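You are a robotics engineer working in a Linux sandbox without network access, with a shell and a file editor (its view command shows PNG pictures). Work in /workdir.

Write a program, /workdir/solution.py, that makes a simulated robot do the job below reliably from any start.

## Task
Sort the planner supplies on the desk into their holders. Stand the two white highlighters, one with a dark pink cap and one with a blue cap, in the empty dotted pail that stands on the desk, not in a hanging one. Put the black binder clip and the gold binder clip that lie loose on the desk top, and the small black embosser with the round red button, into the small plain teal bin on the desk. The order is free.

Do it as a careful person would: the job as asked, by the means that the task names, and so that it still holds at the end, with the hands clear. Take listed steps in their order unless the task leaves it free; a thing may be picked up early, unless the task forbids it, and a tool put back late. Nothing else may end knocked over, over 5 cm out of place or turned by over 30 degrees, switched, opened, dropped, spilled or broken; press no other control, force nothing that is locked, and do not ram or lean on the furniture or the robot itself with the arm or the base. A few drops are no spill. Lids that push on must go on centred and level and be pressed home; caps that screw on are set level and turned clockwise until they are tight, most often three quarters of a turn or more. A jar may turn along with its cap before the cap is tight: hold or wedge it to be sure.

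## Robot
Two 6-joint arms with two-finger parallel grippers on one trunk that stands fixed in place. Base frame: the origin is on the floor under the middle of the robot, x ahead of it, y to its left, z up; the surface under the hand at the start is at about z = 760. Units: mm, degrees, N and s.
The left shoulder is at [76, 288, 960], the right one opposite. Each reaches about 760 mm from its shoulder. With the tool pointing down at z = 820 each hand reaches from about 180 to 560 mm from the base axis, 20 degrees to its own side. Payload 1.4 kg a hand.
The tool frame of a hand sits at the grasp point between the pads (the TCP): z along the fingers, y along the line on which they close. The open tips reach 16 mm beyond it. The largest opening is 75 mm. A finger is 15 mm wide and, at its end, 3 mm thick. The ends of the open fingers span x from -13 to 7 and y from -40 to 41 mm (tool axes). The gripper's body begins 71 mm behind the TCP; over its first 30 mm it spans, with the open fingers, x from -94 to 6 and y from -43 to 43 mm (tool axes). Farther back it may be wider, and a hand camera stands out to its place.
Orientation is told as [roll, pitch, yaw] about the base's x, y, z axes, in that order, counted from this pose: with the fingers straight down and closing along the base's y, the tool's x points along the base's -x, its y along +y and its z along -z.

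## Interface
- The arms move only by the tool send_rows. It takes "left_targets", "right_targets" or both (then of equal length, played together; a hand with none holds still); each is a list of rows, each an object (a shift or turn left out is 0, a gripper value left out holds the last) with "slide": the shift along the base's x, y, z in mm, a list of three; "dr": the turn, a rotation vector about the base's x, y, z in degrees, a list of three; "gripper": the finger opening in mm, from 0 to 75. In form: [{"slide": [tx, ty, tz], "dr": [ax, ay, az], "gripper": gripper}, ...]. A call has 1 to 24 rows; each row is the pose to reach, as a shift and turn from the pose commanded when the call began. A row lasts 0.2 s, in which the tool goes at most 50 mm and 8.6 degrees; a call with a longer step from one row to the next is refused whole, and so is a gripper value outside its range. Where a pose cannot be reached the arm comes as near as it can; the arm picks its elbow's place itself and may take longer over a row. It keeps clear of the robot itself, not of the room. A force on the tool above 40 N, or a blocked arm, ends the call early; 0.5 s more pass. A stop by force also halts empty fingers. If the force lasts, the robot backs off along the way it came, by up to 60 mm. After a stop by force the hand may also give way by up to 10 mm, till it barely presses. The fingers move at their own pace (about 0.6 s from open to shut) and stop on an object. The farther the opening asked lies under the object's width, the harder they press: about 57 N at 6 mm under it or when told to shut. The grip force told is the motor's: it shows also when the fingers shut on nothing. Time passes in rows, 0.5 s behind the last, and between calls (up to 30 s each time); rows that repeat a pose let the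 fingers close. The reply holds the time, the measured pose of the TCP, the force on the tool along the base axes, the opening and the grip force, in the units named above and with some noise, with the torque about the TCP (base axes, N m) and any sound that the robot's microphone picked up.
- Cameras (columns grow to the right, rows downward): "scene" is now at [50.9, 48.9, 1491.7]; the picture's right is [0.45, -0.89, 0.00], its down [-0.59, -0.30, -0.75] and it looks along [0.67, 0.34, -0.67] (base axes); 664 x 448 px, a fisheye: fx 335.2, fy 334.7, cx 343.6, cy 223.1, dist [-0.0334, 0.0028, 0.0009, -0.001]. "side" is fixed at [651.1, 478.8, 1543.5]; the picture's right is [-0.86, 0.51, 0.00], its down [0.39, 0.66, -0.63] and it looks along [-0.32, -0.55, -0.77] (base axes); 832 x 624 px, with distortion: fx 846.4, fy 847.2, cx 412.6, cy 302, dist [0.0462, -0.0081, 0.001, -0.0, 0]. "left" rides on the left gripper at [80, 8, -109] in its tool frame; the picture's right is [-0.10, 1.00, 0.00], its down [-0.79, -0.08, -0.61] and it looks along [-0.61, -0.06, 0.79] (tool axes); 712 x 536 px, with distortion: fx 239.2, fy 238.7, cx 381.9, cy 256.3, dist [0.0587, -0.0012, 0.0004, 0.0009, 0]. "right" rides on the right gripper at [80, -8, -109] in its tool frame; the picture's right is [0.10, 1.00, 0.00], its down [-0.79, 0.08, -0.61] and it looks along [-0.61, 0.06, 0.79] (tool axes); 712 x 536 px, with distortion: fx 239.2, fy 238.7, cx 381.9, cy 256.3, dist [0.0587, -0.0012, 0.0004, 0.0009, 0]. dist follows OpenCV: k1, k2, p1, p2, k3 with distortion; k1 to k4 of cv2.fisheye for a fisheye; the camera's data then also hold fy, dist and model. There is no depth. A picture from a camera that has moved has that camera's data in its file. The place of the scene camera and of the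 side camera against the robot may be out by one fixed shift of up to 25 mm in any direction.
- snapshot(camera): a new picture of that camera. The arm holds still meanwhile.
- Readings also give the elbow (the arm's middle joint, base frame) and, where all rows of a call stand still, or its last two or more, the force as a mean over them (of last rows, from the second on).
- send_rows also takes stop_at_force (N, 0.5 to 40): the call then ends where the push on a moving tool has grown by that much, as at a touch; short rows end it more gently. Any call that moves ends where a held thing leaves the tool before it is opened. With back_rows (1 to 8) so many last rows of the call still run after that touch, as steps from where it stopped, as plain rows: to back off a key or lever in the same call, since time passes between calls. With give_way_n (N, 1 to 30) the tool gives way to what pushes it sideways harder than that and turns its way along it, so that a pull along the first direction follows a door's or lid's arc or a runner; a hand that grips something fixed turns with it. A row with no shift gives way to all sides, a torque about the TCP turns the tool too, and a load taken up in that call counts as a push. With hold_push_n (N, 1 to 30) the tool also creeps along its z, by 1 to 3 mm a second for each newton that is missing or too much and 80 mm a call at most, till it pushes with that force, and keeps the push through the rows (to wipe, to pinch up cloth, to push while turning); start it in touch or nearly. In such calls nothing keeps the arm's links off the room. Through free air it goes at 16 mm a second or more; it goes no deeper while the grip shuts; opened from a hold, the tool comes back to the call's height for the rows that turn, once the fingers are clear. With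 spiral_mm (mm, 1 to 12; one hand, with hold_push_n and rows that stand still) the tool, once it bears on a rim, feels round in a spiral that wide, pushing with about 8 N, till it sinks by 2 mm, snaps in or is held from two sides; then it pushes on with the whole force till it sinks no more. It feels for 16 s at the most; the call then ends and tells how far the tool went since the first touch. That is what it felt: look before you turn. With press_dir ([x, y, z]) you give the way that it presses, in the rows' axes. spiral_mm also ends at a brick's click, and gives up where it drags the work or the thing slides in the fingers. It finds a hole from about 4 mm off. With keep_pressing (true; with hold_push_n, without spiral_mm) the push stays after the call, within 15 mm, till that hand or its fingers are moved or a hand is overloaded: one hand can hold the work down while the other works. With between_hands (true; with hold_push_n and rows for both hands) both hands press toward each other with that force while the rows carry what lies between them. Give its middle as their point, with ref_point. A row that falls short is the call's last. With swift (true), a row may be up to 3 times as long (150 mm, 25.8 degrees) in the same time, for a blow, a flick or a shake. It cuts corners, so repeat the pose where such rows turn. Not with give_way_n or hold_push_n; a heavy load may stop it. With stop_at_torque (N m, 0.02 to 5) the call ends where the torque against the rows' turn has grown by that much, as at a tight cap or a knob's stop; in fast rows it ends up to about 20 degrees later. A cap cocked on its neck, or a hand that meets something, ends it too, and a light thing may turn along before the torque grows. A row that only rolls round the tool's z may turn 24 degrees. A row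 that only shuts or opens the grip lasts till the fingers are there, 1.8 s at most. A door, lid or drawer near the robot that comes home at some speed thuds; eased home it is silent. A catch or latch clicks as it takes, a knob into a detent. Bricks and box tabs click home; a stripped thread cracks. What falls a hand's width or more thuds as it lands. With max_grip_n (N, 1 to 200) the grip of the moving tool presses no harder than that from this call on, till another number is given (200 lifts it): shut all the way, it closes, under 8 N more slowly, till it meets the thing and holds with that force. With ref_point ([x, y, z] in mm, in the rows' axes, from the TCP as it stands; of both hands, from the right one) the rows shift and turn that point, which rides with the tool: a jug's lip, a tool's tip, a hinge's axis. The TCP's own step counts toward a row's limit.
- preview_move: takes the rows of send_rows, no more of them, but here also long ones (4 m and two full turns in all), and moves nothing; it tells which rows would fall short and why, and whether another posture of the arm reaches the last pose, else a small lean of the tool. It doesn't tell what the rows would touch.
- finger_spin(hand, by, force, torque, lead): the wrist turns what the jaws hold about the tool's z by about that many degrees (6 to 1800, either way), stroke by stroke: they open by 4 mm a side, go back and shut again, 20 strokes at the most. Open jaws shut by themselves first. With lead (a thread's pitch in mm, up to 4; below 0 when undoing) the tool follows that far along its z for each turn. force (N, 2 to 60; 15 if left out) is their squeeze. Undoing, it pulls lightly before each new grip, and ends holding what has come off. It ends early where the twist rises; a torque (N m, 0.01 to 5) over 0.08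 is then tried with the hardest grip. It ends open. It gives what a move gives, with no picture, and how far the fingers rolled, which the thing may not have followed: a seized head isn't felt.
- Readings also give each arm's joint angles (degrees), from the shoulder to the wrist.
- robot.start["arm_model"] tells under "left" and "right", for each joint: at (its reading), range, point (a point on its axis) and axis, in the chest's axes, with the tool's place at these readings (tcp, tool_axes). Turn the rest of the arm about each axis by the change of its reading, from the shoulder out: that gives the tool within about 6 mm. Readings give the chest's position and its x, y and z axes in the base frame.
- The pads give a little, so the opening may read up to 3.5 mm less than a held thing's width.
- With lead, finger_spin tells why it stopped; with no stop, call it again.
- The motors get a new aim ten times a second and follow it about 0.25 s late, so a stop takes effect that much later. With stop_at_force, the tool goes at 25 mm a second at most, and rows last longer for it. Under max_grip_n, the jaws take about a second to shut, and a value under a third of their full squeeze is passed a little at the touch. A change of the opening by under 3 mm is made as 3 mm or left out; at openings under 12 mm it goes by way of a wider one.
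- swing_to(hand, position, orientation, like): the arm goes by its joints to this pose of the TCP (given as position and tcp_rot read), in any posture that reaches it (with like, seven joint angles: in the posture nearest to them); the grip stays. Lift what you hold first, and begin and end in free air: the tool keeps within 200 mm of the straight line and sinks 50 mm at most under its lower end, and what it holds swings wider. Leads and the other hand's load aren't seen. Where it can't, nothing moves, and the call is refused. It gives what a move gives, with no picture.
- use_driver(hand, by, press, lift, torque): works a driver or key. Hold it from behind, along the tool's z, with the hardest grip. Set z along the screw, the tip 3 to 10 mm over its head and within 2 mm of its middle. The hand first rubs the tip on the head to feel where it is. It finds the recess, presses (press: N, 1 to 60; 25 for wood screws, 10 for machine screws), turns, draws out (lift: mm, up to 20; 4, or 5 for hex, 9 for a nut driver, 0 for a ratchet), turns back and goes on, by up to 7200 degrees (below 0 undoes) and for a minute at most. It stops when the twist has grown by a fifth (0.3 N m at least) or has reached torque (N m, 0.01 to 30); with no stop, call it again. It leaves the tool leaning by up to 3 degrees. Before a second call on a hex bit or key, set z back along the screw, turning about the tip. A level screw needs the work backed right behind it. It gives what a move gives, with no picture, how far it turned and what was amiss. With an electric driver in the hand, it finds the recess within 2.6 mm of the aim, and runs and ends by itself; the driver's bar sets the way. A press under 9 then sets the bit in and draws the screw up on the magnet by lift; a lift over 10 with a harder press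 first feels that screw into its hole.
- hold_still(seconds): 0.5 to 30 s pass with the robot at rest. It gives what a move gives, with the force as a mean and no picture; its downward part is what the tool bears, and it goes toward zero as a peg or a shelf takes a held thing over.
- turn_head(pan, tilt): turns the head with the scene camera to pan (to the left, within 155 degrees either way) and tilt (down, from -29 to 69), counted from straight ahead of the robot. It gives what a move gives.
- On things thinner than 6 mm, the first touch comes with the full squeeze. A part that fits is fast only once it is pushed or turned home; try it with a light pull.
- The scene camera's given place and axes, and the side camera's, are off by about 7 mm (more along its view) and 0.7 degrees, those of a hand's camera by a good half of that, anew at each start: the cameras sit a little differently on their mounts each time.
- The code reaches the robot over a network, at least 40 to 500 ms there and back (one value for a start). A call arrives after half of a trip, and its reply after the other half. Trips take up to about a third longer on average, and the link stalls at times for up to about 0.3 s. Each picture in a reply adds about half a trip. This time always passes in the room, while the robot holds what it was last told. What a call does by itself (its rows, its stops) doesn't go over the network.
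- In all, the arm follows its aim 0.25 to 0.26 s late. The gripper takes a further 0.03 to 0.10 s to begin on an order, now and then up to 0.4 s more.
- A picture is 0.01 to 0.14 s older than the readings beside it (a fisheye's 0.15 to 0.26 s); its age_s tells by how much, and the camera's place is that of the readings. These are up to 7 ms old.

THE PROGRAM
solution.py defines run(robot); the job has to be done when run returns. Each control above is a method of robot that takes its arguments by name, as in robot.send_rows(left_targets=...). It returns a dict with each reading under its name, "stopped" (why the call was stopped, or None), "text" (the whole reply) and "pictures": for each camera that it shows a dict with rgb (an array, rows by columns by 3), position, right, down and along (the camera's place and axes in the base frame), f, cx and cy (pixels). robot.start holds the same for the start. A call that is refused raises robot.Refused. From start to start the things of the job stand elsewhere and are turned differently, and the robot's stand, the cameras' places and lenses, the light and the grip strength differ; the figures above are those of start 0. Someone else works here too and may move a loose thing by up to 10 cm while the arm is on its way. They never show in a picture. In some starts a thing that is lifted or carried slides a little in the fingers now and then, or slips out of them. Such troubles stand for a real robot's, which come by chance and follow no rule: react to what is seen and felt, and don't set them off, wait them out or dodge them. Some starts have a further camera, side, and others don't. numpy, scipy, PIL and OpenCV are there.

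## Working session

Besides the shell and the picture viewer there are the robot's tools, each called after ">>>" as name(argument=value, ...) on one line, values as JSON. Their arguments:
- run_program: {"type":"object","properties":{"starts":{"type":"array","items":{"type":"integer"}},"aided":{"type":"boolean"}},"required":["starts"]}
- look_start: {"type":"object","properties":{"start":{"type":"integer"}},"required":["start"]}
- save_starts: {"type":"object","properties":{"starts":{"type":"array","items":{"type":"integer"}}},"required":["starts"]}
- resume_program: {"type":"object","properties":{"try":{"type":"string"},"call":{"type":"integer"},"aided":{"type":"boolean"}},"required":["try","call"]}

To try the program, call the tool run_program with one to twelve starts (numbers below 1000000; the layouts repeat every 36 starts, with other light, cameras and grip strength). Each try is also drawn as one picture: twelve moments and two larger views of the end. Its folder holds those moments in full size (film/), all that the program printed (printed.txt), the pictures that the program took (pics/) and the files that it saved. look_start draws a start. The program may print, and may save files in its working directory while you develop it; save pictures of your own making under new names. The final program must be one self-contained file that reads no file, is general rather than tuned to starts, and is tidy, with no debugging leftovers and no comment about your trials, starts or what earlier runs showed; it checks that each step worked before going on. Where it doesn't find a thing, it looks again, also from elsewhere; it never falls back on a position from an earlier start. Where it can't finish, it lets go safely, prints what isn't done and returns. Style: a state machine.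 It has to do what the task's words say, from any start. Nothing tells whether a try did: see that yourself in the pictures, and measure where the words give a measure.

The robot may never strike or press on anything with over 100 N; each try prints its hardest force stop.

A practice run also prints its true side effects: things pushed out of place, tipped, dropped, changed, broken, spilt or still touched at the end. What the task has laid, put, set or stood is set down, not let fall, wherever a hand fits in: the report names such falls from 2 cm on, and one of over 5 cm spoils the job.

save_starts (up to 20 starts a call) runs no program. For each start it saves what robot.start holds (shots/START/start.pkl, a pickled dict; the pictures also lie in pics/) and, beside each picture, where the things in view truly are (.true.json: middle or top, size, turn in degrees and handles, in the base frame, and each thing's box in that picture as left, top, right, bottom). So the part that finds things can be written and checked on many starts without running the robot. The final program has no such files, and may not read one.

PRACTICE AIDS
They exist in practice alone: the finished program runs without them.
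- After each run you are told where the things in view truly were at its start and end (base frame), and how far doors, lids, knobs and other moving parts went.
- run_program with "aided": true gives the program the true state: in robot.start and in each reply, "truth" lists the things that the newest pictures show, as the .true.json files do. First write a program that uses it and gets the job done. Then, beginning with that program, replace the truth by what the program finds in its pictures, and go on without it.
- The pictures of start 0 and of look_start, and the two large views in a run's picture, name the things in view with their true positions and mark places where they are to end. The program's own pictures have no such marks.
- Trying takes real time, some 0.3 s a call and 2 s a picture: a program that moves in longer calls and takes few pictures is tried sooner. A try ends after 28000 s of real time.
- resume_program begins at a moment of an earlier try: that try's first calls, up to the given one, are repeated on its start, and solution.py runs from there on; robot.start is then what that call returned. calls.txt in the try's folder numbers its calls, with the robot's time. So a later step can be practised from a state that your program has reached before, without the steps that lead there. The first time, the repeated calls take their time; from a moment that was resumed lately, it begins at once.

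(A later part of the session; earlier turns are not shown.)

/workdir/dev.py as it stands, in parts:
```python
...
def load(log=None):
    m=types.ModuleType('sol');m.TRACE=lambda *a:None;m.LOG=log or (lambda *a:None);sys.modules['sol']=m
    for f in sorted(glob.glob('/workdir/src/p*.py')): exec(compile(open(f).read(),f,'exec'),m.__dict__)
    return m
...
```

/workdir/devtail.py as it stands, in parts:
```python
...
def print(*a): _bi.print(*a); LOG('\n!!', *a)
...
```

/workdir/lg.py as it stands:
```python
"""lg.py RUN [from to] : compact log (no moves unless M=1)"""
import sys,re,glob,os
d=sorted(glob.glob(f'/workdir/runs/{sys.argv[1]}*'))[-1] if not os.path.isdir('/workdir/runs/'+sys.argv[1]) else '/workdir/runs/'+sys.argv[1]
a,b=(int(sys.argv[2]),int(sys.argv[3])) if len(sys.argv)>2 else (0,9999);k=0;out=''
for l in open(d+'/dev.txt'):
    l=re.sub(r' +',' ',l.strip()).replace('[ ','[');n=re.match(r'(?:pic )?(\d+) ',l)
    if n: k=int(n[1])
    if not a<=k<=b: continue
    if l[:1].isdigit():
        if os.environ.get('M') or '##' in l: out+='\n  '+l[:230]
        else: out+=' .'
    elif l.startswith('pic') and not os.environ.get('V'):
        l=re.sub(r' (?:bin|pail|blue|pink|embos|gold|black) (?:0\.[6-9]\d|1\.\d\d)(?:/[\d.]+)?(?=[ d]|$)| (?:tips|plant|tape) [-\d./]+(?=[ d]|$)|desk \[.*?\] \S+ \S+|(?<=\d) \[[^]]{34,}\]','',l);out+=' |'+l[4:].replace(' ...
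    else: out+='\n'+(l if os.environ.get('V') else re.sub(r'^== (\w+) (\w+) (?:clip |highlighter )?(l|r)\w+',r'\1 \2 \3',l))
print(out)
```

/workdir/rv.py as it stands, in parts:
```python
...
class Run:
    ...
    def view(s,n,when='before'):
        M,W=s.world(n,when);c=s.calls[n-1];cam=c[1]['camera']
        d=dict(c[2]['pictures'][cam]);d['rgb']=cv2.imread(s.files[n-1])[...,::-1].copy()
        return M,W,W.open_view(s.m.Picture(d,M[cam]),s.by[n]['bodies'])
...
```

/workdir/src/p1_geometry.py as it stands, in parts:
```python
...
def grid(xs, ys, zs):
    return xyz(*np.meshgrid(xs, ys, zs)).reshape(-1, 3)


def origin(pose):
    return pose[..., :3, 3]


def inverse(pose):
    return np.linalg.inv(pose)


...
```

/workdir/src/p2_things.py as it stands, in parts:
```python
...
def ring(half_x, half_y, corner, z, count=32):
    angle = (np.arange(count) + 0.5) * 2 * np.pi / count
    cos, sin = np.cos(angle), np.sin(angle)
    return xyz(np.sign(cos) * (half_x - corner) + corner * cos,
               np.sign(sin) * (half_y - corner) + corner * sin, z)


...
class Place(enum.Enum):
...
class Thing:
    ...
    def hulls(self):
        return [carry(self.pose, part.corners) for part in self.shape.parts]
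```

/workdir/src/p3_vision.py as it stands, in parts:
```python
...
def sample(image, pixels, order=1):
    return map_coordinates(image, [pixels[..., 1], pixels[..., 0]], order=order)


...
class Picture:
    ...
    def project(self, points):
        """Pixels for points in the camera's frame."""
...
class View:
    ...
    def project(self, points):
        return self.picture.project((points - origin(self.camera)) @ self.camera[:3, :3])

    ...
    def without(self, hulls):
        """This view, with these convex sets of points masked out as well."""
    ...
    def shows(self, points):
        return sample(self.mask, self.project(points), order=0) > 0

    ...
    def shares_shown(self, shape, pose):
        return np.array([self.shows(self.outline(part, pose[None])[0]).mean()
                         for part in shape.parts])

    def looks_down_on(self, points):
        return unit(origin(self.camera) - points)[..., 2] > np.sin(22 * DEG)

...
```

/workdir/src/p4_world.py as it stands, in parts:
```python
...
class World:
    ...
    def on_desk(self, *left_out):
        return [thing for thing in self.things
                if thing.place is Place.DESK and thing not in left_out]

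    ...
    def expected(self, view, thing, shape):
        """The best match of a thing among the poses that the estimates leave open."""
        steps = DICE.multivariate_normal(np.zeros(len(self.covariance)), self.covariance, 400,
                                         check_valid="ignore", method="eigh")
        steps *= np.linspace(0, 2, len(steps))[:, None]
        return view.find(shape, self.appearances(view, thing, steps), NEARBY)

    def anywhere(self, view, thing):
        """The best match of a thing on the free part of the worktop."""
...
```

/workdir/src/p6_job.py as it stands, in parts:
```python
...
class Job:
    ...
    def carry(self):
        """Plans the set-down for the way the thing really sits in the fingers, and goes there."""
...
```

View /workdir/v/b.png

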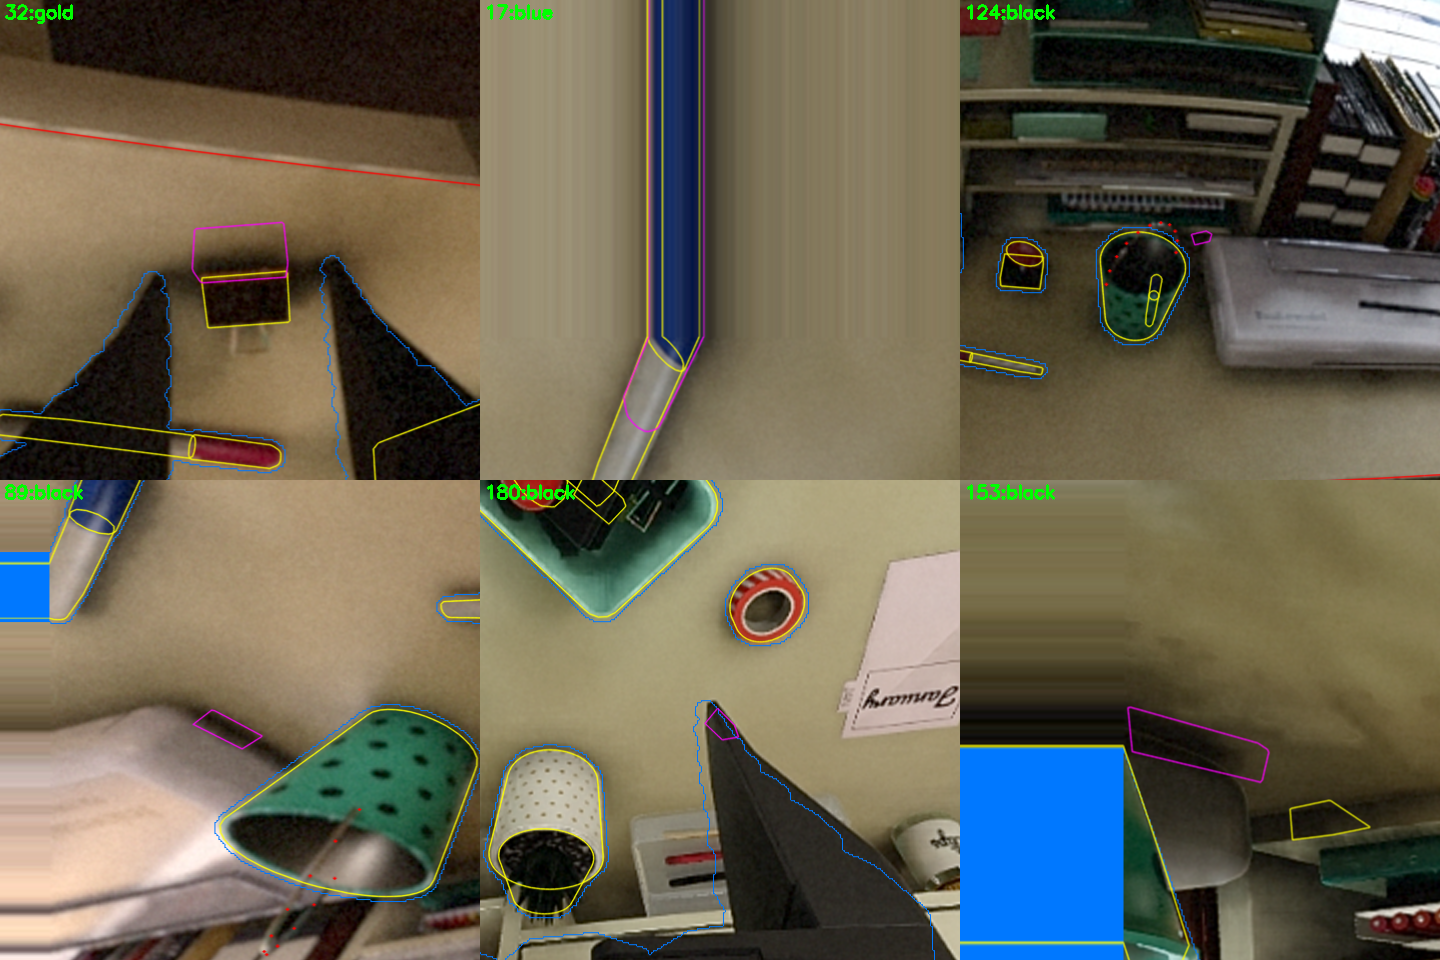

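View /workdir/v/a.png

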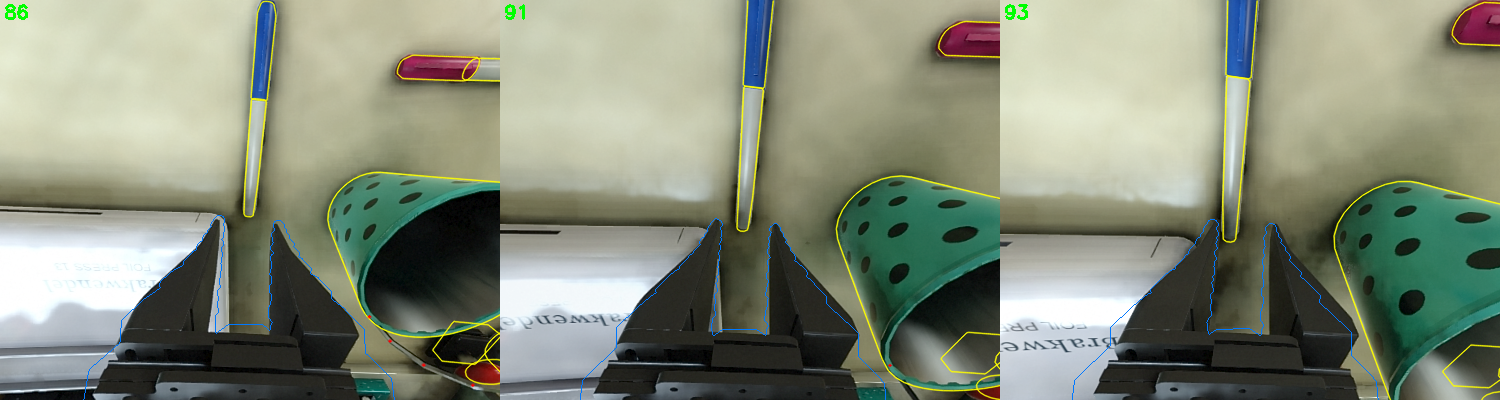

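```bash
cd /workdir && export OMP_NUM_THREADS=1; grep -ho "desk \[[^]]*\] [-0-9.]* [-0-9.]*" runs/010*/dev.txt | tr -s ' ' | tr '\n' ';'; echo; M=1 V=1 python3 lg.py 010_start5 160 166| cut -c1-150
cat > t5.py <<'EOF'
from rv import *
m=load();np.set_printoptions(precision=2)
for name in sys.argv[1:]:
  R=Run(name,m);real=[];ph=[]
  for n in sorted(R.by):
    cam=R.calls[n-1][1]['camera']
    if not(cam=='scene' or n<24 or R.by[n]['after']['gaps'][cam=='right']>74): continue
    M,W,v=R.view(n,'after');t=W.clips[1]
    if W.bin.place!=m.Place.DESK or t.place==m.Place.HAND: continue
    v=v.without([h for o in W.on_desk(t) for h in o.hulls()])
    def ringdark(v,P):
        p=m.carry(P,m.ring(27,27,27,5));s=v.shows(p);d=m.sample(v.picture.colours['dark'],v.project(p));w=m.sample(v.picture.colours['white'],v.project(p));return d[s].mean(),w[s].mean()
    if t.place==m.Place.DESK:
        if n<60 and v.shares_shown(t.shape,t.pose)[0]>.9 and v.looks_down_on(m.origin(t.pose)): real.append('%d%s %.2f d%.2f w%.2f'%(n,cam[0],W.expected(v,t,t.shape).score,*ringdark(v,t.pose)))
        if n<60: v=v.without([m.carry(t.pose,m.grid([-18,18],[-25,14],[0,18]))])
    s=W.anywhere(v,t)
    if s.score>.55: ph.append('%d%s %.2f d%.2f w%.2f s%.1f'%(n,cam[0],s.score,*ringdark(v,s.pose),v.shares_shown(t.shape,s.pose)[0])+str(m.origin(m.inverse(W.desk)@s.pose)[:2].astype(int)))
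  print(name,'\n real',' | '.join(real),'\n ph',' | '.join(ph))
EOF
python3 t5.py 009 010_start1 > a.txt & python3 t5.py 010_start5 010_start12 010_start23; wait; cat a.txt; S=1 C=150,150,650,400 N=3 python3 rv.py 010_start1 6 12 78 153 162 180
```

```text
desk [326.88 203.1 ] -0.8 -1.84;desk [318.91 197.56] 0.3 -1.82;desk [324.51 -9.41] -61.1 -1.07;desk [322.25 196.27] -0.2 -1.82;desk [321.94 189.45] 0.3 -1.82;desk [322.5 196.39] -0.4 -1.83;desk [320.65 190.17] 0.3 -1.82;desk [356.7 -40.86] -44.9 -1.33;desk [337.24 -44.05] -44.4 -1.41;desk [337.4 -43.08] -44.2 -1.41;desk [337.46 -44.34] -44.5 -1.41;desk [336.72 -43.56] -44.1 -1.41;desk [336.75 -45.16] -44.6 -1.42;desk [336.36 -43.44] -44.3 -1.41;desk [337.01 137.74] -0.1 -1.84;desk [326.27 136.56] -0.3 -1.83;desk [325.96 136.79] -0.3 -1.83;desk [323.65 -41.18] -60.6 -1.05;desk [324.94 139.04] -0.5 -1.83;desk [324.95 138.76] -0.6 -1.83;desk [325.67 137.64] -0.3 -1.82;desk [323.33 -41.46] -60.7 -1.05;desk [390.37 141.9 ] -0.4 -1.96;desk [379.7 144.5] 0.3 -1.96;desk [379.37 144.46] 0.3 -1.95;desk [379.81 145.12] 0.1 -1.96;desk [379.97 145.19] 0.0 -1.97;desk [379.27 145.87] 0.2 -1.96;desk [379.43 146.17] 0.1 -1.96;

  160 l t289 n5 at[437. 216.9 844.5] lag[2.4 0.9 15. ] F[-1 0 8] g25.3 err[0.7 1.3 9.4]
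pic 161 left: bin 0.54/0.39 pail 1.32 tape 1.14 cost 2.04 2.05 [0.31 0.16 0.26 10.04 6.12 5.38 0. 0. ]
  162 l t291 n6 at[440.7 220.8 806.7] lag[8.6 5.7 16. ] F[1 2 8] g25.1 ## heard: click err[4.4 5.3 1.3]
pic 163 left: bin 0.42/0.64 pail 1.18 tape 1.02 cost 2.05 2.05 [0.31 0.16 0.26 10.04 6.12 5.38 0. 0. ]
== RELEASE black clip left
  164 l t298 n2 at[442.8 219.1 807.1] lag[10.5 3. 16.1] F[0 2 8] g27.2
  165 l t300 n7 at[423.7 215. 857.9] lag[-5.7 3.5 -10.2] F[0 0 -4] g27.2 err[-12.6 -0.6 -26.7]
== VERIFY black clip left
  166 l t303 n8 at[458.5 198.5 961.6] lag[-0.6 3. -1.1] F[3 -1 0] g27.3
010_start5 
 real 4s 0.96 d0.00 w0.00 | 6l 1.00 d0.01 w0.00 | 8l 0.96 d0.00 w0.00 | 12l 1.06 d0.00 w0.00 | 15r 1.11 d0.00 w0.00 | 17r 0.87 d0.00 w0.00 | 21r 0.96 d0.00 w0.00 | 23s 1.01 d0.00 w0.00 | 47l 1.13 d0.00 w0.00 | 49s 1.02 d0.00 w0.00 
 ph 8l 0.76 d0.36 w0.12 s0.9[ 253 -355] | 10l 0.65 d0.00 w0.40 s0.5[   6 -257] | 19r 0.82 d0.03 w0.00 s0.3[  86 -193] | 47l 0.97 d0.12 w0.00 s0.4[335  94] | 67s 1.04 d0.00 w0.00 s1.0[236 -49] | 79r 0.90 d0.00 w0.00 s1.0[237 -50] | 81s 1.05 d0.00 w0.00 s1.0[236 -49] | 99s 1.09 d0.00 w0.00 s1.0[236 -50] | 110r 0.85 d0.00 w0.00 s1.0[236 -50] | 112s 1.02 d0.00 w0.00 s1.0[236 -49] | 139l 1.02 d0.00 w0.00 s1.0[235 -48] | 141s 1.03 d0.00 w0.00 s1.0[236 -50]
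010_start12 
 real 6s 1.09 d0.00 w0.00 | 9l 1.01 d0.00 w0.01 | 11l 1.15 d0.00 w0.22 | 13l 1.20 d0.01 w0.00 | 15l 0.96 d0.00 w0.00 | 19r 1.13 d0.00 w0.00 | 21r 1.03 d0.00 w0.00 | 23r 1.10 d0.00 w0.00 | 25r 1.14 d0.00 w0.00 | 27s 1.17 d0.00 w0.00 | 53s 1.17 d0.00 w0.00 
 ph 6s 1.05 d0.02 w0.03 s0.3[  23 -255] | 15l 0.63 d0.14 w0.11 s1.0[ 358 -161] | 19r 1.10 d0.04 w0.00 s0.4[323 177] | 21r 0.58 d0.08 w0.17 s1.0[ 359 -154] | 23r 0.77 d0.07 w0.20 s1.0[ 357 -162] | 25r 0.86 d0.16 w0.00 s0.5[119 231] | 96s 1.08 d0.00 w0.00 s0.4[ 216 -174] | 129s 1.03 d0.00 w0.00 s0.3[ 295 -330] | 173r 0.92 d0.04 w0.00 s0.3[ 21 313]
010_start23 
 real 6l 1.23 d0.00 w0.00 | 8l 1.20 d0.00 w0.05 | 10l 1.17 d0.01 w0.00 | 12l 1.11 d0.00 w0.00 | 17r 1.20 d0.00 w0.01 | 21r 1.07 d0.00 w0.00 
 ph 8l 0.85 d0.37 w0.16 s0.8[ 221 -353] | 12l 0.93 d0.09 w0.00 s0.4[348 262] | 15r 0.74 d0.09 w0.18 s0.8[ 359 -103] | 17r 0.73 d0.04 w0.19 s0.8[ 354 -116] | 19r 1.03 d0.06 w0.00 s0.3[349 199] | 21r 0.83 d0.01 w0.02 s0.4[ 44 290] | 52l 0.98 d0.04 w0.00 s0.4[ 265 -144] | 82l 0.99 d0.07 w0.02 s0.4[ 246 -197] | 84s 0.70 d0.08 w0.41 s1.0[250  71] | 169r 0.96 d0.09 w0.00 s0.3[326 120] | 199l 1.02 d0.09 w0.00 s0.4[ 256 -140] | 201s 0.75 d0.08 w0.32 s1.0[249  72]
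009 
 real 4s 1.10 d0.00 w0.03 | 6l 1.05 d0.00 w0.24 | 8l 0.93 d0.00 w0.00 | 10l 0.72 d0.00 w0.65 | 15r 1.03 d0.00 w0.15 | 19r 0.99 d0.00 w0.01 | 21r 1.05 d0.00 w0.27 | 23s 0.94 d0.00 w0.10 | 33s 0.98 d0.00 w0.00 | 37s 0.98 d0.00 w0.06 
 ph 4s 0.61 d0.31 w0.44 s1.0[ 358 -376] | 6l 0.56 d0.24 w0.18 s0.9[356 -67] | 10l 0.77 d0.03 w0.00 s0.3[139 -99] | 12l 0.62 d0.06 w0.01 s0.4[357 278] | 37s 0.58 d0.15 w0.41 s1.0[ 236 -357] | 62l 0.87 d0.00 w0.14 s1.0[  66 -151] | 64s 0.95 d0.00 w0.07 s1.0[  65 -147] | 89l 0.84 d0.12 w0.25 s0.4[350 -88] | 91s 0.62 d0.35 w0.41 s1.0[ 278 -352] | 111s 0.86 d0.00 w0.05 s0.3[ 153 -343] | 144s 0.64 d0.37 w0.48 s1.0[ 275 -351] | 157s 0.62 d0.40 w0.34 s1.0[ 273 -354] | 167l 0.56 d0.31 w0.11 s1.0[346 -50] | 183l 0.73 d0.20 w0.40 s1.0[ 196 -357]
010_start1 
 real 4s 1.04 d0.00 w0.00 | 6l 1.12 d0.00 w0.02 | 8l 1.16 d0.00 w0.04 | 10l 1.04 d0.04 w0.01 | 12l 1.20 d0.00 w0.00 | 15r 1.05 d0.00 w0.00 | 17r 1.02 d0.00 w0.00 | 21r 1.11 d0.00 w0.00 | 23s 1.09 d0.00 w0.00 | 50l 1.04 d0.00 w0.00 | 52s 1.11 d0.00 w0.00 
 ph 6l 0.64 d0.03 w0.24 s0.5[ 360 -166] | 8l 1.09 d0.06 w0.01 s0.4[  47 -307] | 10l 0.60 d0.07 w0.00 s0.5[ 196 -243] | 12l 1.05 d0.08 w0.79 s0.4[298 310] | 17r 0.90 d0.12 w0.17 s0.6[ 355 -154] | 21r 0.67 d0.17 w0.16 s1.0[ 361 -157] | 50l 1.03 d0.07 w0.00 s0.4[282 -94] | 52s 0.58 d0.30 w0.46 s1.0[260 138] | 78l 0.81 d0.18 w0.19 s1.0[224  77] | 100s 0.60 d0.12 w0.06 s0.4[ 116 -399] | 114s 0.67 d0.23 w0.55 s1.0[ 360 -357] | 180l 1.07 d0.04 w0.00 s0.4[270 157] | 182s 0.56 d0.24 w0.57 s1.0[ 357 -372]
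```

View /workdir/v/a.png

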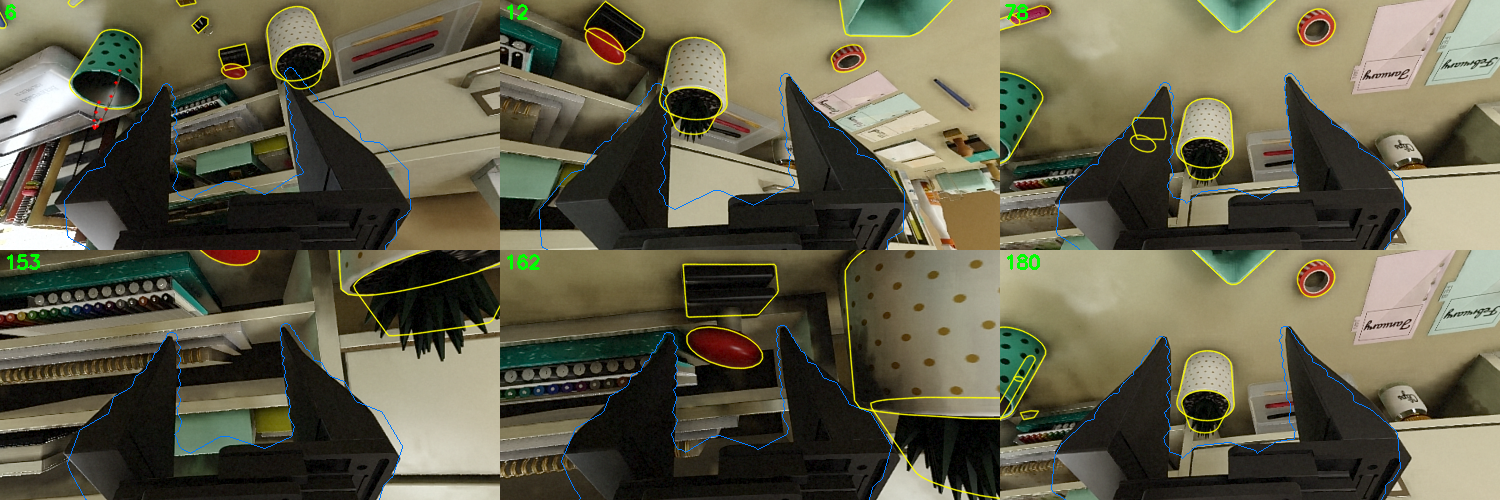

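```bash
cd /workdir && wc -l src/*.py && cat src/p1_geometry.py src/p2_things.py
```

```text
  256 src/p1_geometry.py
  149 src/p2_things.py
  202 src/p3_vision.py
  281 src/p4_world.py
  224 src/p5_plan.py
  427 src/p6_job.py
 1539 total
"""Sort the planner supplies: highlighters into the pail, clips and embosser into the bin.

Things are found by fitting the outlines of their known shapes to the pictures. The same
outlines calibrate the arms and cameras while the job goes on. Grips, set-downs and ways are
planned against a model of the desk, and a state machine (class Job) checks every step.

Lengths are in mm, angles in radians, and poses are 4 x 4 matrices, alone or in batches.
"""

import enum
from collections import Counter, namedtuple

import cv2
import numpy as np
from scipy.ndimage import gaussian_filter1d, map_coordinates
from scipy.spatial.transform import Rotation

DEG = np.pi / 180
DESK_Z = 760.0
X, Y, Z = np.eye(3)
DOWN = np.diag([-1.0, 1, -1, 1])
DICE = np.random.default_rng(0)


# ---------------------------------------------------------------------------- geometry

def shift(offset):
    offset = np.asarray(offset, float)
    pose = np.tile(np.eye(4), offset.shape[:-1] + (1, 1))
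    pose[..., :3, 3] = offset
    return pose


def turn(axis, angle=1.0):
    """The turn about axis by angle; without an angle, axis is a rotation vector."""
    vector = np.asarray(axis, float) * np.asarray(angle, float)[..., None]
    pose = shift(np.zeros(vector.shape))
    matrices = Rotation.from_rotvec(vector.reshape(-1, 3)).as_matrix()
    pose[..., :3, :3] = matrices.reshape(vector.shape + (3,))
    return pose


def tipped(direction):
    """The least turn that takes Z to this direction."""
    return turn(unit(np.cross(Z, direction)), np.arccos(direction[..., 2].clip(-1, 1)))


def xyz(x, y, z):
    return np.stack(np.broadcast_arrays(x, y, z), -1).astype(float)


def grid(xs, ys, zs):
    return xyz(*np.meshgrid(xs, ys, zs)).reshape(-1, 3)


def origin(pose):
    return pose[..., :3, 3]


def inverse(pose):
    return np.linalg.inv(pose)


def length(vector):
    return np.linalg.norm(vector, axis=-1)


def unit(vector):
    return vector / (length(vector)[..., None] + 1e-9)


def bearing(vector):
    return np.arctan2(vector[..., 1], vector[..., 0])


def ramp(value, zero_at, one_at):
    return np.clip((value - zero_at) / (one_at - zero_at), 0, 1)


def excess(value, limit):
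    return np.maximum(value - limit, 0)


def carry(pose, points):
    """Points given in a pose's own frame, in the frame that the pose is given in."""
    return points @ np.swapaxes(pose[..., :3, :3], -1, -2) + origin(pose)[..., None, :]


def balls(centres, radius):
    """Rows of x, y, z and radius."""
    centres = np.reshape(centres, (-1, 3))
    return np.c_[centres, np.full(len(centres), radius)].astype(float)


def carry_balls(pose, rows):
    centres = carry(pose, rows[..., :3])
    return np.concatenate([centres, 0 * centres[..., :1] + rows[..., 3:]], -1)


def bottom(rows):
    return (rows[..., 2] - rows[..., 3]).min(-1)


def nudged(pose, twist):
    """The pose shifted by twist[:3] and turned about its own origin by twist[3:]."""
    moved = turn(twist[..., 3:]) @ pose
    moved[..., :3, 3] = origin(pose) + twist[..., :3]
    return moved


def twist_between(start, end):
    rotation = end[..., :3, :3] @ np.swapaxes(start[..., :3, :3], -1, -2)
    return np.concatenate([origin(end) - origin(start),
                           Rotation.from_matrix(rotation).as_rotvec()], -1)


def apart(first, second, distance, angle):
    """How far two poses differ, as a multiple of this distance or of this angle."""
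    twist = twist_between(first, second)
    return np.maximum(length(twist[..., :3]) / distance, length(twist[..., 3:]) / angle)


def cheapest(cost, ranges, draws, rounds, seeds=(), enough=-np.inf):
    """The values within ranges with the least batched cost: random draws, then bred further."""
    low, high = np.array(ranges, float).T
    values = np.vstack([*seeds, DICE.uniform(low, high, (draws, len(low)))])
    costs = cost(values)
    for scale in np.geomspace(0.15, 0.015, rounds):
        if costs.min() <= enough:
            break
        best = np.argsort(costs)[:16]
        parent, first, second = values[DICE.choice(best, (3, 128))]
        noise = DICE.normal(size=parent.shape) * (DICE.random(parent.shape) < 0.5)
        steps = 0.8 * (first - second) + scale * noise * (high - low)
        children = np.clip(parent + DICE.random((len(parent), 1)) * steps, low, high)
        values, costs = np.vstack([values[best], children]), np.r_[costs[best], cost(children)]
    return values[costs.argmin()], costs.min()


# ---------------------------------------------------------------------------- the robot's build

# Rows of balls that fill a finger: their z, the x of the rearmost, their radius and number.
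FINGER = np.vstack([balls(grid(np.linspace(back, 7 - radius, count), radius, z), radius)
                    for z, back, radius, count in (
                        (14, -2, 2, 2), (8, -8, 2.5, 3), (2, -12, 3, 3), (-5, -17, 3.8, 4),
                        (-13, -23, 4.8, 4), (-24, -31, 7, 4), (-38, -44, 10.5, 4),
                        (-56, -84, 15, 5))])
PALM = np.vstack([balls(grid([-80, -44, -8], [-29, 0, 29], -76), 18),
                  balls(grid(-44, 0, [-105, -135, -165]), 33),
                  balls(grid([0, 25, 50], 0, -120), 11), balls(grid(89, [-6, 6], -120), 25)])
LINKS = {1: balls(grid(0, 0, [170, 264]), 52),
         2: balls(grid([50, 100, 150, 200], 0, 55), 40),
         3: balls([[0, 0, 0], [35, 0, 50], [74, 0, 68]], 42)}


def hand_balls(gap):
    """Balls that fill the hand at this opening, in the tool frame."""
    gap = np.asarray(gap, float)[..., None, None]
    finger = FINGER + gap * [0, 0.5, 0, 0]
    return np.concatenate([finger, finger * [1, -1, 1, 1], PALM + 0 * gap], -2)


class HeadModel:
    """The errors in the told place of the head camera."""

    spread = np.repeat([12, 0.8 * DEG], 3)
    drift = np.repeat([0.2, 0.02 * DEG], 3)

    def __init__(self):
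        self.errors = np.zeros(6)

    def frames(self, told, errors):
        """The camera's carrier in the base frame, and the camera on its carrier."""
        carrier = shift(errors[..., :3]) @ told @ turn(errors[..., 3:])
        return carrier, shift(0 * errors[..., :3])


class ArmModel:
    """An arm's kinematics, and the errors of its joints, its foot and its camera's mount."""

    spread = np.repeat([1 * DEG, 3 * DEG, 10, 4, 0.3 * DEG], 3)
    drift = np.repeat([0.07 * DEG, 0.2 * DEG, 0.8, 0.05, 0], 3)
    axes = (Z, Y, Y, Y, Z, X)
    links = ((20, 0, 0), (0, 0, 264), (245, 0, 60), (74, 0, 0), (0, 0, 0), (166.3, 0, -44))
    tool_turn = turn(Y, 90 * DEG)
    lowest = np.array([-140, -84, -60, -85, -85, -115]) * DEG
    highest = np.array([140, 114, 72, 85, 85, 115]) * DEG
    sag_per_lever = np.array([0, 0.001, 0.0017, 0.003, 0.008, 0]) * DEG

    def __init__(self, side, mount):
        self.foot = np.array([60.0, 300.0 * side, 960.0])
        self.parked = np.array([80 * side, -30, 45, 15, 0, 0]) * DEG
        self.mount = mount
        self.errors = np.zeros(15)

    def chain(self, joints):
        """The frames after each of the six joints, and the tool's, as the motors read them."""
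        frames, frame = [], shift(self.foot)
        for index, (axis, link) in enumerate(zip(self.axes, self.links)):
            frames.append(frame @ turn(axis, joints[..., index]))
            frame = frames[-1] @ shift(link)
        return np.array(frames + [frame @ self.tool_turn])

    def solve(self, tool):
        """Joints for a read tool pose, elbow up, and by how many mm it is out of reach."""
        flange = tool @ inverse(shift(self.links[5]) @ self.tool_turn)
        wrist = origin(flange) - self.foot
        swing = bearing(wrist)
        local = turn(Z, -swing) @ flange
        pitch = np.arctan2(-local[..., 2, 0], local[..., 0, 0])
        yaw = np.arcsin(np.clip(local[..., 1, 0], -1, 1))
        roll = np.arctan2(-local[..., 1, 2], local[..., 1, 1])
        out = length(wrist[..., :2]) - self.links[0][0] - self.links[3][0] * np.cos(pitch)
        up = wrist[..., 2] + self.links[3][0] * np.sin(pitch)
        upper, fore, span = length(self.links[1]), length(self.links[2]), np.hypot(out, up)
        lift = np.arccos(np.clip((upper**2 + span**2 - fore**2) / (2 * upper * span), -1, 1))
        bend = np.arccos(np.clip((upper**2 + fore**2 - span**2) / (2 * upper * fore), -1, 1))
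        shoulder = np.pi / 2 - np.arctan2(up, out) - lift
        elbow = np.pi / 2 + np.arctan2(self.links[2][2], self.links[2][0]) - bend
        joints = np.stack([swing, shoulder, elbow, pitch - shoulder - elbow, yaw, roll], -1)
        return joints, excess(span, upper + fore)

    def sag(self, joints):
        frames = self.chain(joints)
        weight_at = origin(frames[5]) + 70 * frames[5][..., :3, 0]
        levers = [(np.cross(weight_at - origin(frame), -Z) * (frame[..., :3, :3] @ axis)).sum(-1)
                  for frame, axis in zip(frames, self.axes)]
        return np.stack(levers, -1) * self.sag_per_lever

    def true_chain(self, joints, errors):
        """Where the frames really are when the motors read these joints."""
        return shift(errors[..., 6:9]) @ self.chain(joints + self.sag(joints) + errors[..., :6])

    def joints_for(self, tool):
        """What the motors must read for the tool to be really here, and the mm out of reach."""
        bent, short = self.solve(shift(-self.errors[6:9]) @ tool)
        bent = bent - self.errors[:6]
        return bent - self.sag(bent), short

    def overreach(self, joints):
        """By how many degrees the worst joint is out of its range; below 0 within it."""
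        return np.maximum(self.lowest - joints, joints - self.highest).max(-1) / DEG

    def frames(self, told, errors):
        """The tool in the base frame and the camera on the tool, for a told camera pose."""
        joints = self.solve(told @ inverse(self.mount))[0]
        mount = shift(errors[..., 9:12]) @ self.mount @ turn(errors[..., 12:])
        return self.true_chain(joints, errors)[-1], mount

    def body(self, joints, *riders):
        """Balls that fill the arm, and the balls that ride with its tool, in the base frame."""
        frames = self.true_chain(joints, self.errors)
        return np.concatenate([carry_balls(frames[index], rows) for index, rows in LINKS.items()]
                              + [carry_balls(frames[-1], rows) for rows in riders], -2)


# ---------------------------------------------------------------------------- the things

def corner_distance(first, second):
    inside = np.minimum(np.maximum(first, second), 0)
    return inside + np.sqrt(excess(first, 0) ** 2 + excess(second, 0) ** 2)


class Solid(namedtuple("Solid", "x y z corner taper wall", defaults=(0, 0, 0))):
    """An upright box over three ranges; it may have round corners, narrow down and be hollow."""

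    def distance(self, points):
        x, y, z = np.moveaxis(points, -1, 0)
        dx, dy, dz = (np.maximum(low - value, value - high)
                      for value, (low, high) in zip((x, y, z), self))
        out = corner_distance(dx + self.corner, dy + self.corner) - self.corner
        out = out + self.taper * excess(self.z[1], z)
        return corner_distance(np.maximum(out, -out - self.wall) if self.wall else out, dz)


class Arch(namedtuple("Arch", "x y z")):
    """A wire bent to a half ellipse that spans three ranges."""

    def points(self, angles):
        return xyz(self.x[1] * np.cos(angles), 0, self.z[0] + np.ptp(self.z) * np.sin(angles))

    def distance(self, points):
        rise = excess(points[..., 2], self.z[0]) / np.ptp(self.z)
        nearest = self.points(np.arctan2(rise, points[..., 0] / self.x[1]))
        return length(points - nearest) - self.y[1]


def ring(half_x, half_y, corner, z, count=32):
    angle = (np.arange(count) + 0.5) * 2 * np.pi / count
    cos, sin = np.cos(angle), np.sin(angle)
    return xyz(np.sign(cos) * (half_x - corner) + corner * cos,
               np.sign(sin) * (half_y - corner) + corner * sin, z)


def lathe(profile, count=40):
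    return np.vstack([ring(radius, radius, radius, z, count) for z, radius in profile])


def globe(count):
    latitudes = np.linspace(-1.5, 1.5, count // 2 + 1)
    return lathe(zip(np.sin(latitudes), np.cos(latitudes)), count)


# A shape's frame lies on the desk under it. The cameras see its convex parts, with a usual
# score; the hand avoids its solids; its balls fill it when it is carried. If its parts look
# alike at several even turns, its thin wires tell these apart.
Part = namedtuple("Part", "colour corners")
Shape = namedtuple("Shape", "parts usual_score solids balls pinch turns wires",
                   defaults=((), None, None, 1, None))

# The fingers close on a point of the shape, which may slide along its x, with their place this
# far beyond the TCP. The hand faces the shape's x turned by facing, give or take the play.
Pinch = namedtuple("Pinch", "point slide beyond facing play force")


def highlighter(cap_colour):
    lying = shift(6.5 * Z) @ turn(Y, 90 * DEG)
    cap = carry(lying, lathe([(-67.5, 4), (-63, 6), (-20.5, 6)], 12))
    barrel = carry(lying, lathe([(-20.5, 5.6), (40, 5.6), (67.5, 4.4)], 12))
    return Shape([Part(cap_colour, cap), Part("white", barrel)], 0.7,
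                 [Solid((-68, 68), (-6.5, 6.5), (0, 13))],
                 balls(grid(np.linspace(-61.5, 61.5, 12), 0, 6.5), 6.5),
                 Pinch(6.5 * Z, 56, 10, 0, 0, 45))


def binder_clip(colour):
    ends = [-12.3, 12.3]
    body = np.vstack([grid(ends, -5.5, [0, 15.5]), grid(ends, 8.3, 7.7)])
    levers = np.linspace(grid([-4.5, 4.5], -10, [2, 13]), grid([-4.5, 4.5], -22, [2, 13]), 8, axis=1)
    return Shape([Part(colour, body)], 0.75, [Solid((-12.5, 12.5), (-22, 8), (0, 16))],
                 balls([*grid([-6, 6], 1, 7.7), *grid(0, [-8, -16], 7.7)], 7.7),
                 Pinch(7.7 * Z, 0, 9, 90 * DEG, 0, 30), turns=2, wires=levers)


def fingertips(gap):
    tip = np.array([[7, 0, 15], [7, 3, 15], [7, 0, -14], [7, 8, -14], [-3, 0, 13], [-20, 0, -7]])
    return Shape([Part("dark", (tip + gap / 2 * Y) * [1, side, 1]) for side in (1, -1)], 0.8)


BUTTON = shift([4, 0, 43.5]) @ turn(Y, 20 * DEG)
EMBOSSER = Shape([Part("red", carry(BUTTON, globe(20) * [24.5, 17, 11])),
                  Part("dark", grid([-26, 26], [-21.3, 21.3], [0, 16.4]))], 0.65,
                 [Solid((-27, 28), (-22, 22), (0, 57))],
                 np.vstack([balls(grid([-21, -7, 7, 21], [-16, 0, 16], 7), 7),
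                            balls(carry(BUTTON, grid([-12, 12], 0, 0)), 14)]),
                 Pinch(origin(BUTTON), 0, 4, 0, 90 * DEG, 30))
BIN = Shape([Part("teal", np.vstack([ring(49.9, 42.6, 12, 56.3), ring(43.7, 36.2, 8, 2.4)]))], 0.9,
            [Solid((-50, 50), (-42.7, 42.7), (0, 60), 12, 0.11, 3)])
HANDLE = Arch((-51, 51), (-2, 2), (97, 168))
PAIL = Shape([Part("teal", lathe([(0, 36), (106, 50)]))], 0.58,
             [Solid((-50, 50), (-50, 50), (0, 110), 50, 0.125, 4), HANDLE],
             turns=120, wires=HANDLE.points(np.linspace(0.25, np.pi - 0.25, 40))[None])
PLANT = Shape([Part("white", lathe([(0, 42), (84, 45.7)])),
               Part("dark", lathe([(84, 38), (120, 22)]))], 0.45,
              [Solid((-47, 47), (-47, 47), (0, 86), 47), Solid((-38, 38), (-38, 38), (0, 135), 38)])
TAPE = Shape([Part("pink", lathe([(0, 22), (15, 22)]))], 0.5,
             [Solid((-23, 23), (-23, 23), (0, 15), 23)])
HOLDER_FLOOR = 4.0
PAIL_REST = np.array([41, 0, 108])  # where the middle of a pen that leans on the rim passes it

# The desk's frame lies on its top at the bend of its front edge, with x pointing to the hutch.
DESK_EDGE = np.array([[0, -700, 0], [0, 0, 0], [-147, 77, 0]])
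INWARD = np.cross(unit(np.diff(DESK_EDGE, axis=0)), Z)
WORKTOP = Solid((-110, 385), (-560, 330), (-30, 0))
FURNITURE = {"hutch": Solid((374, 900), (-1200, 900), (0, 255)),
             "organiser": Solid((374, 900), (-1200, -125), (0, 450)),
             "drawer pull": Solid((346, 400), (170, 285), (135, 195)),
             "foil press": Solid((148, 345), (-925, -370), (0, 68), 15)}
ROBOT_PLATE = Solid((-300, 160), (-410, 410), (0, 905))
ROBOT_STAND = [ROBOT_PLATE, Solid((-80, 70), (-60, 60), (0, 1600), 50),
               *(Solid((5, 115), (y - 55, y + 55), (0, 1000), 55) for y in (-300, 300))]


def edge_margin(points):
    """How far points in the desk's frame lie inside its front edge."""
    return (points @ INWARD.T).max(-1)


class Place(enum.Enum):
    UNKNOWN = enum.auto()
    DESK = enum.auto()
    HAND = enum.auto()
    RELEASED = enum.auto()  # let go in its holder, and not seen since
    HOLDER = enum.auto()


class Thing:
    """A thing: its shape, its holder, and its pose in the base frame and, held, in the tool's."""

    spread = np.array([30, 30, 0.5, 0.3 * DEG, 0.3 * DEG, 20 * DEG])
    drift = np.array([0.2, 0.2, 0, 0, 0, 0.3 * DEG])

    def __init__(self, name, shape, holder=None):
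        self.name, self.shape, self.holder = name, shape, holder
        self.place, self.pose = Place.UNKNOWN, np.eye(4)
        self.held = None
        self.turn_votes = np.zeros(shape.turns)

    def missing(self):
        return self.place in (Place.UNKNOWN, Place.RELEASED)

    def hulls(self):
        return [carry(self.pose, part.corners) for part in self.shape.parts]
```

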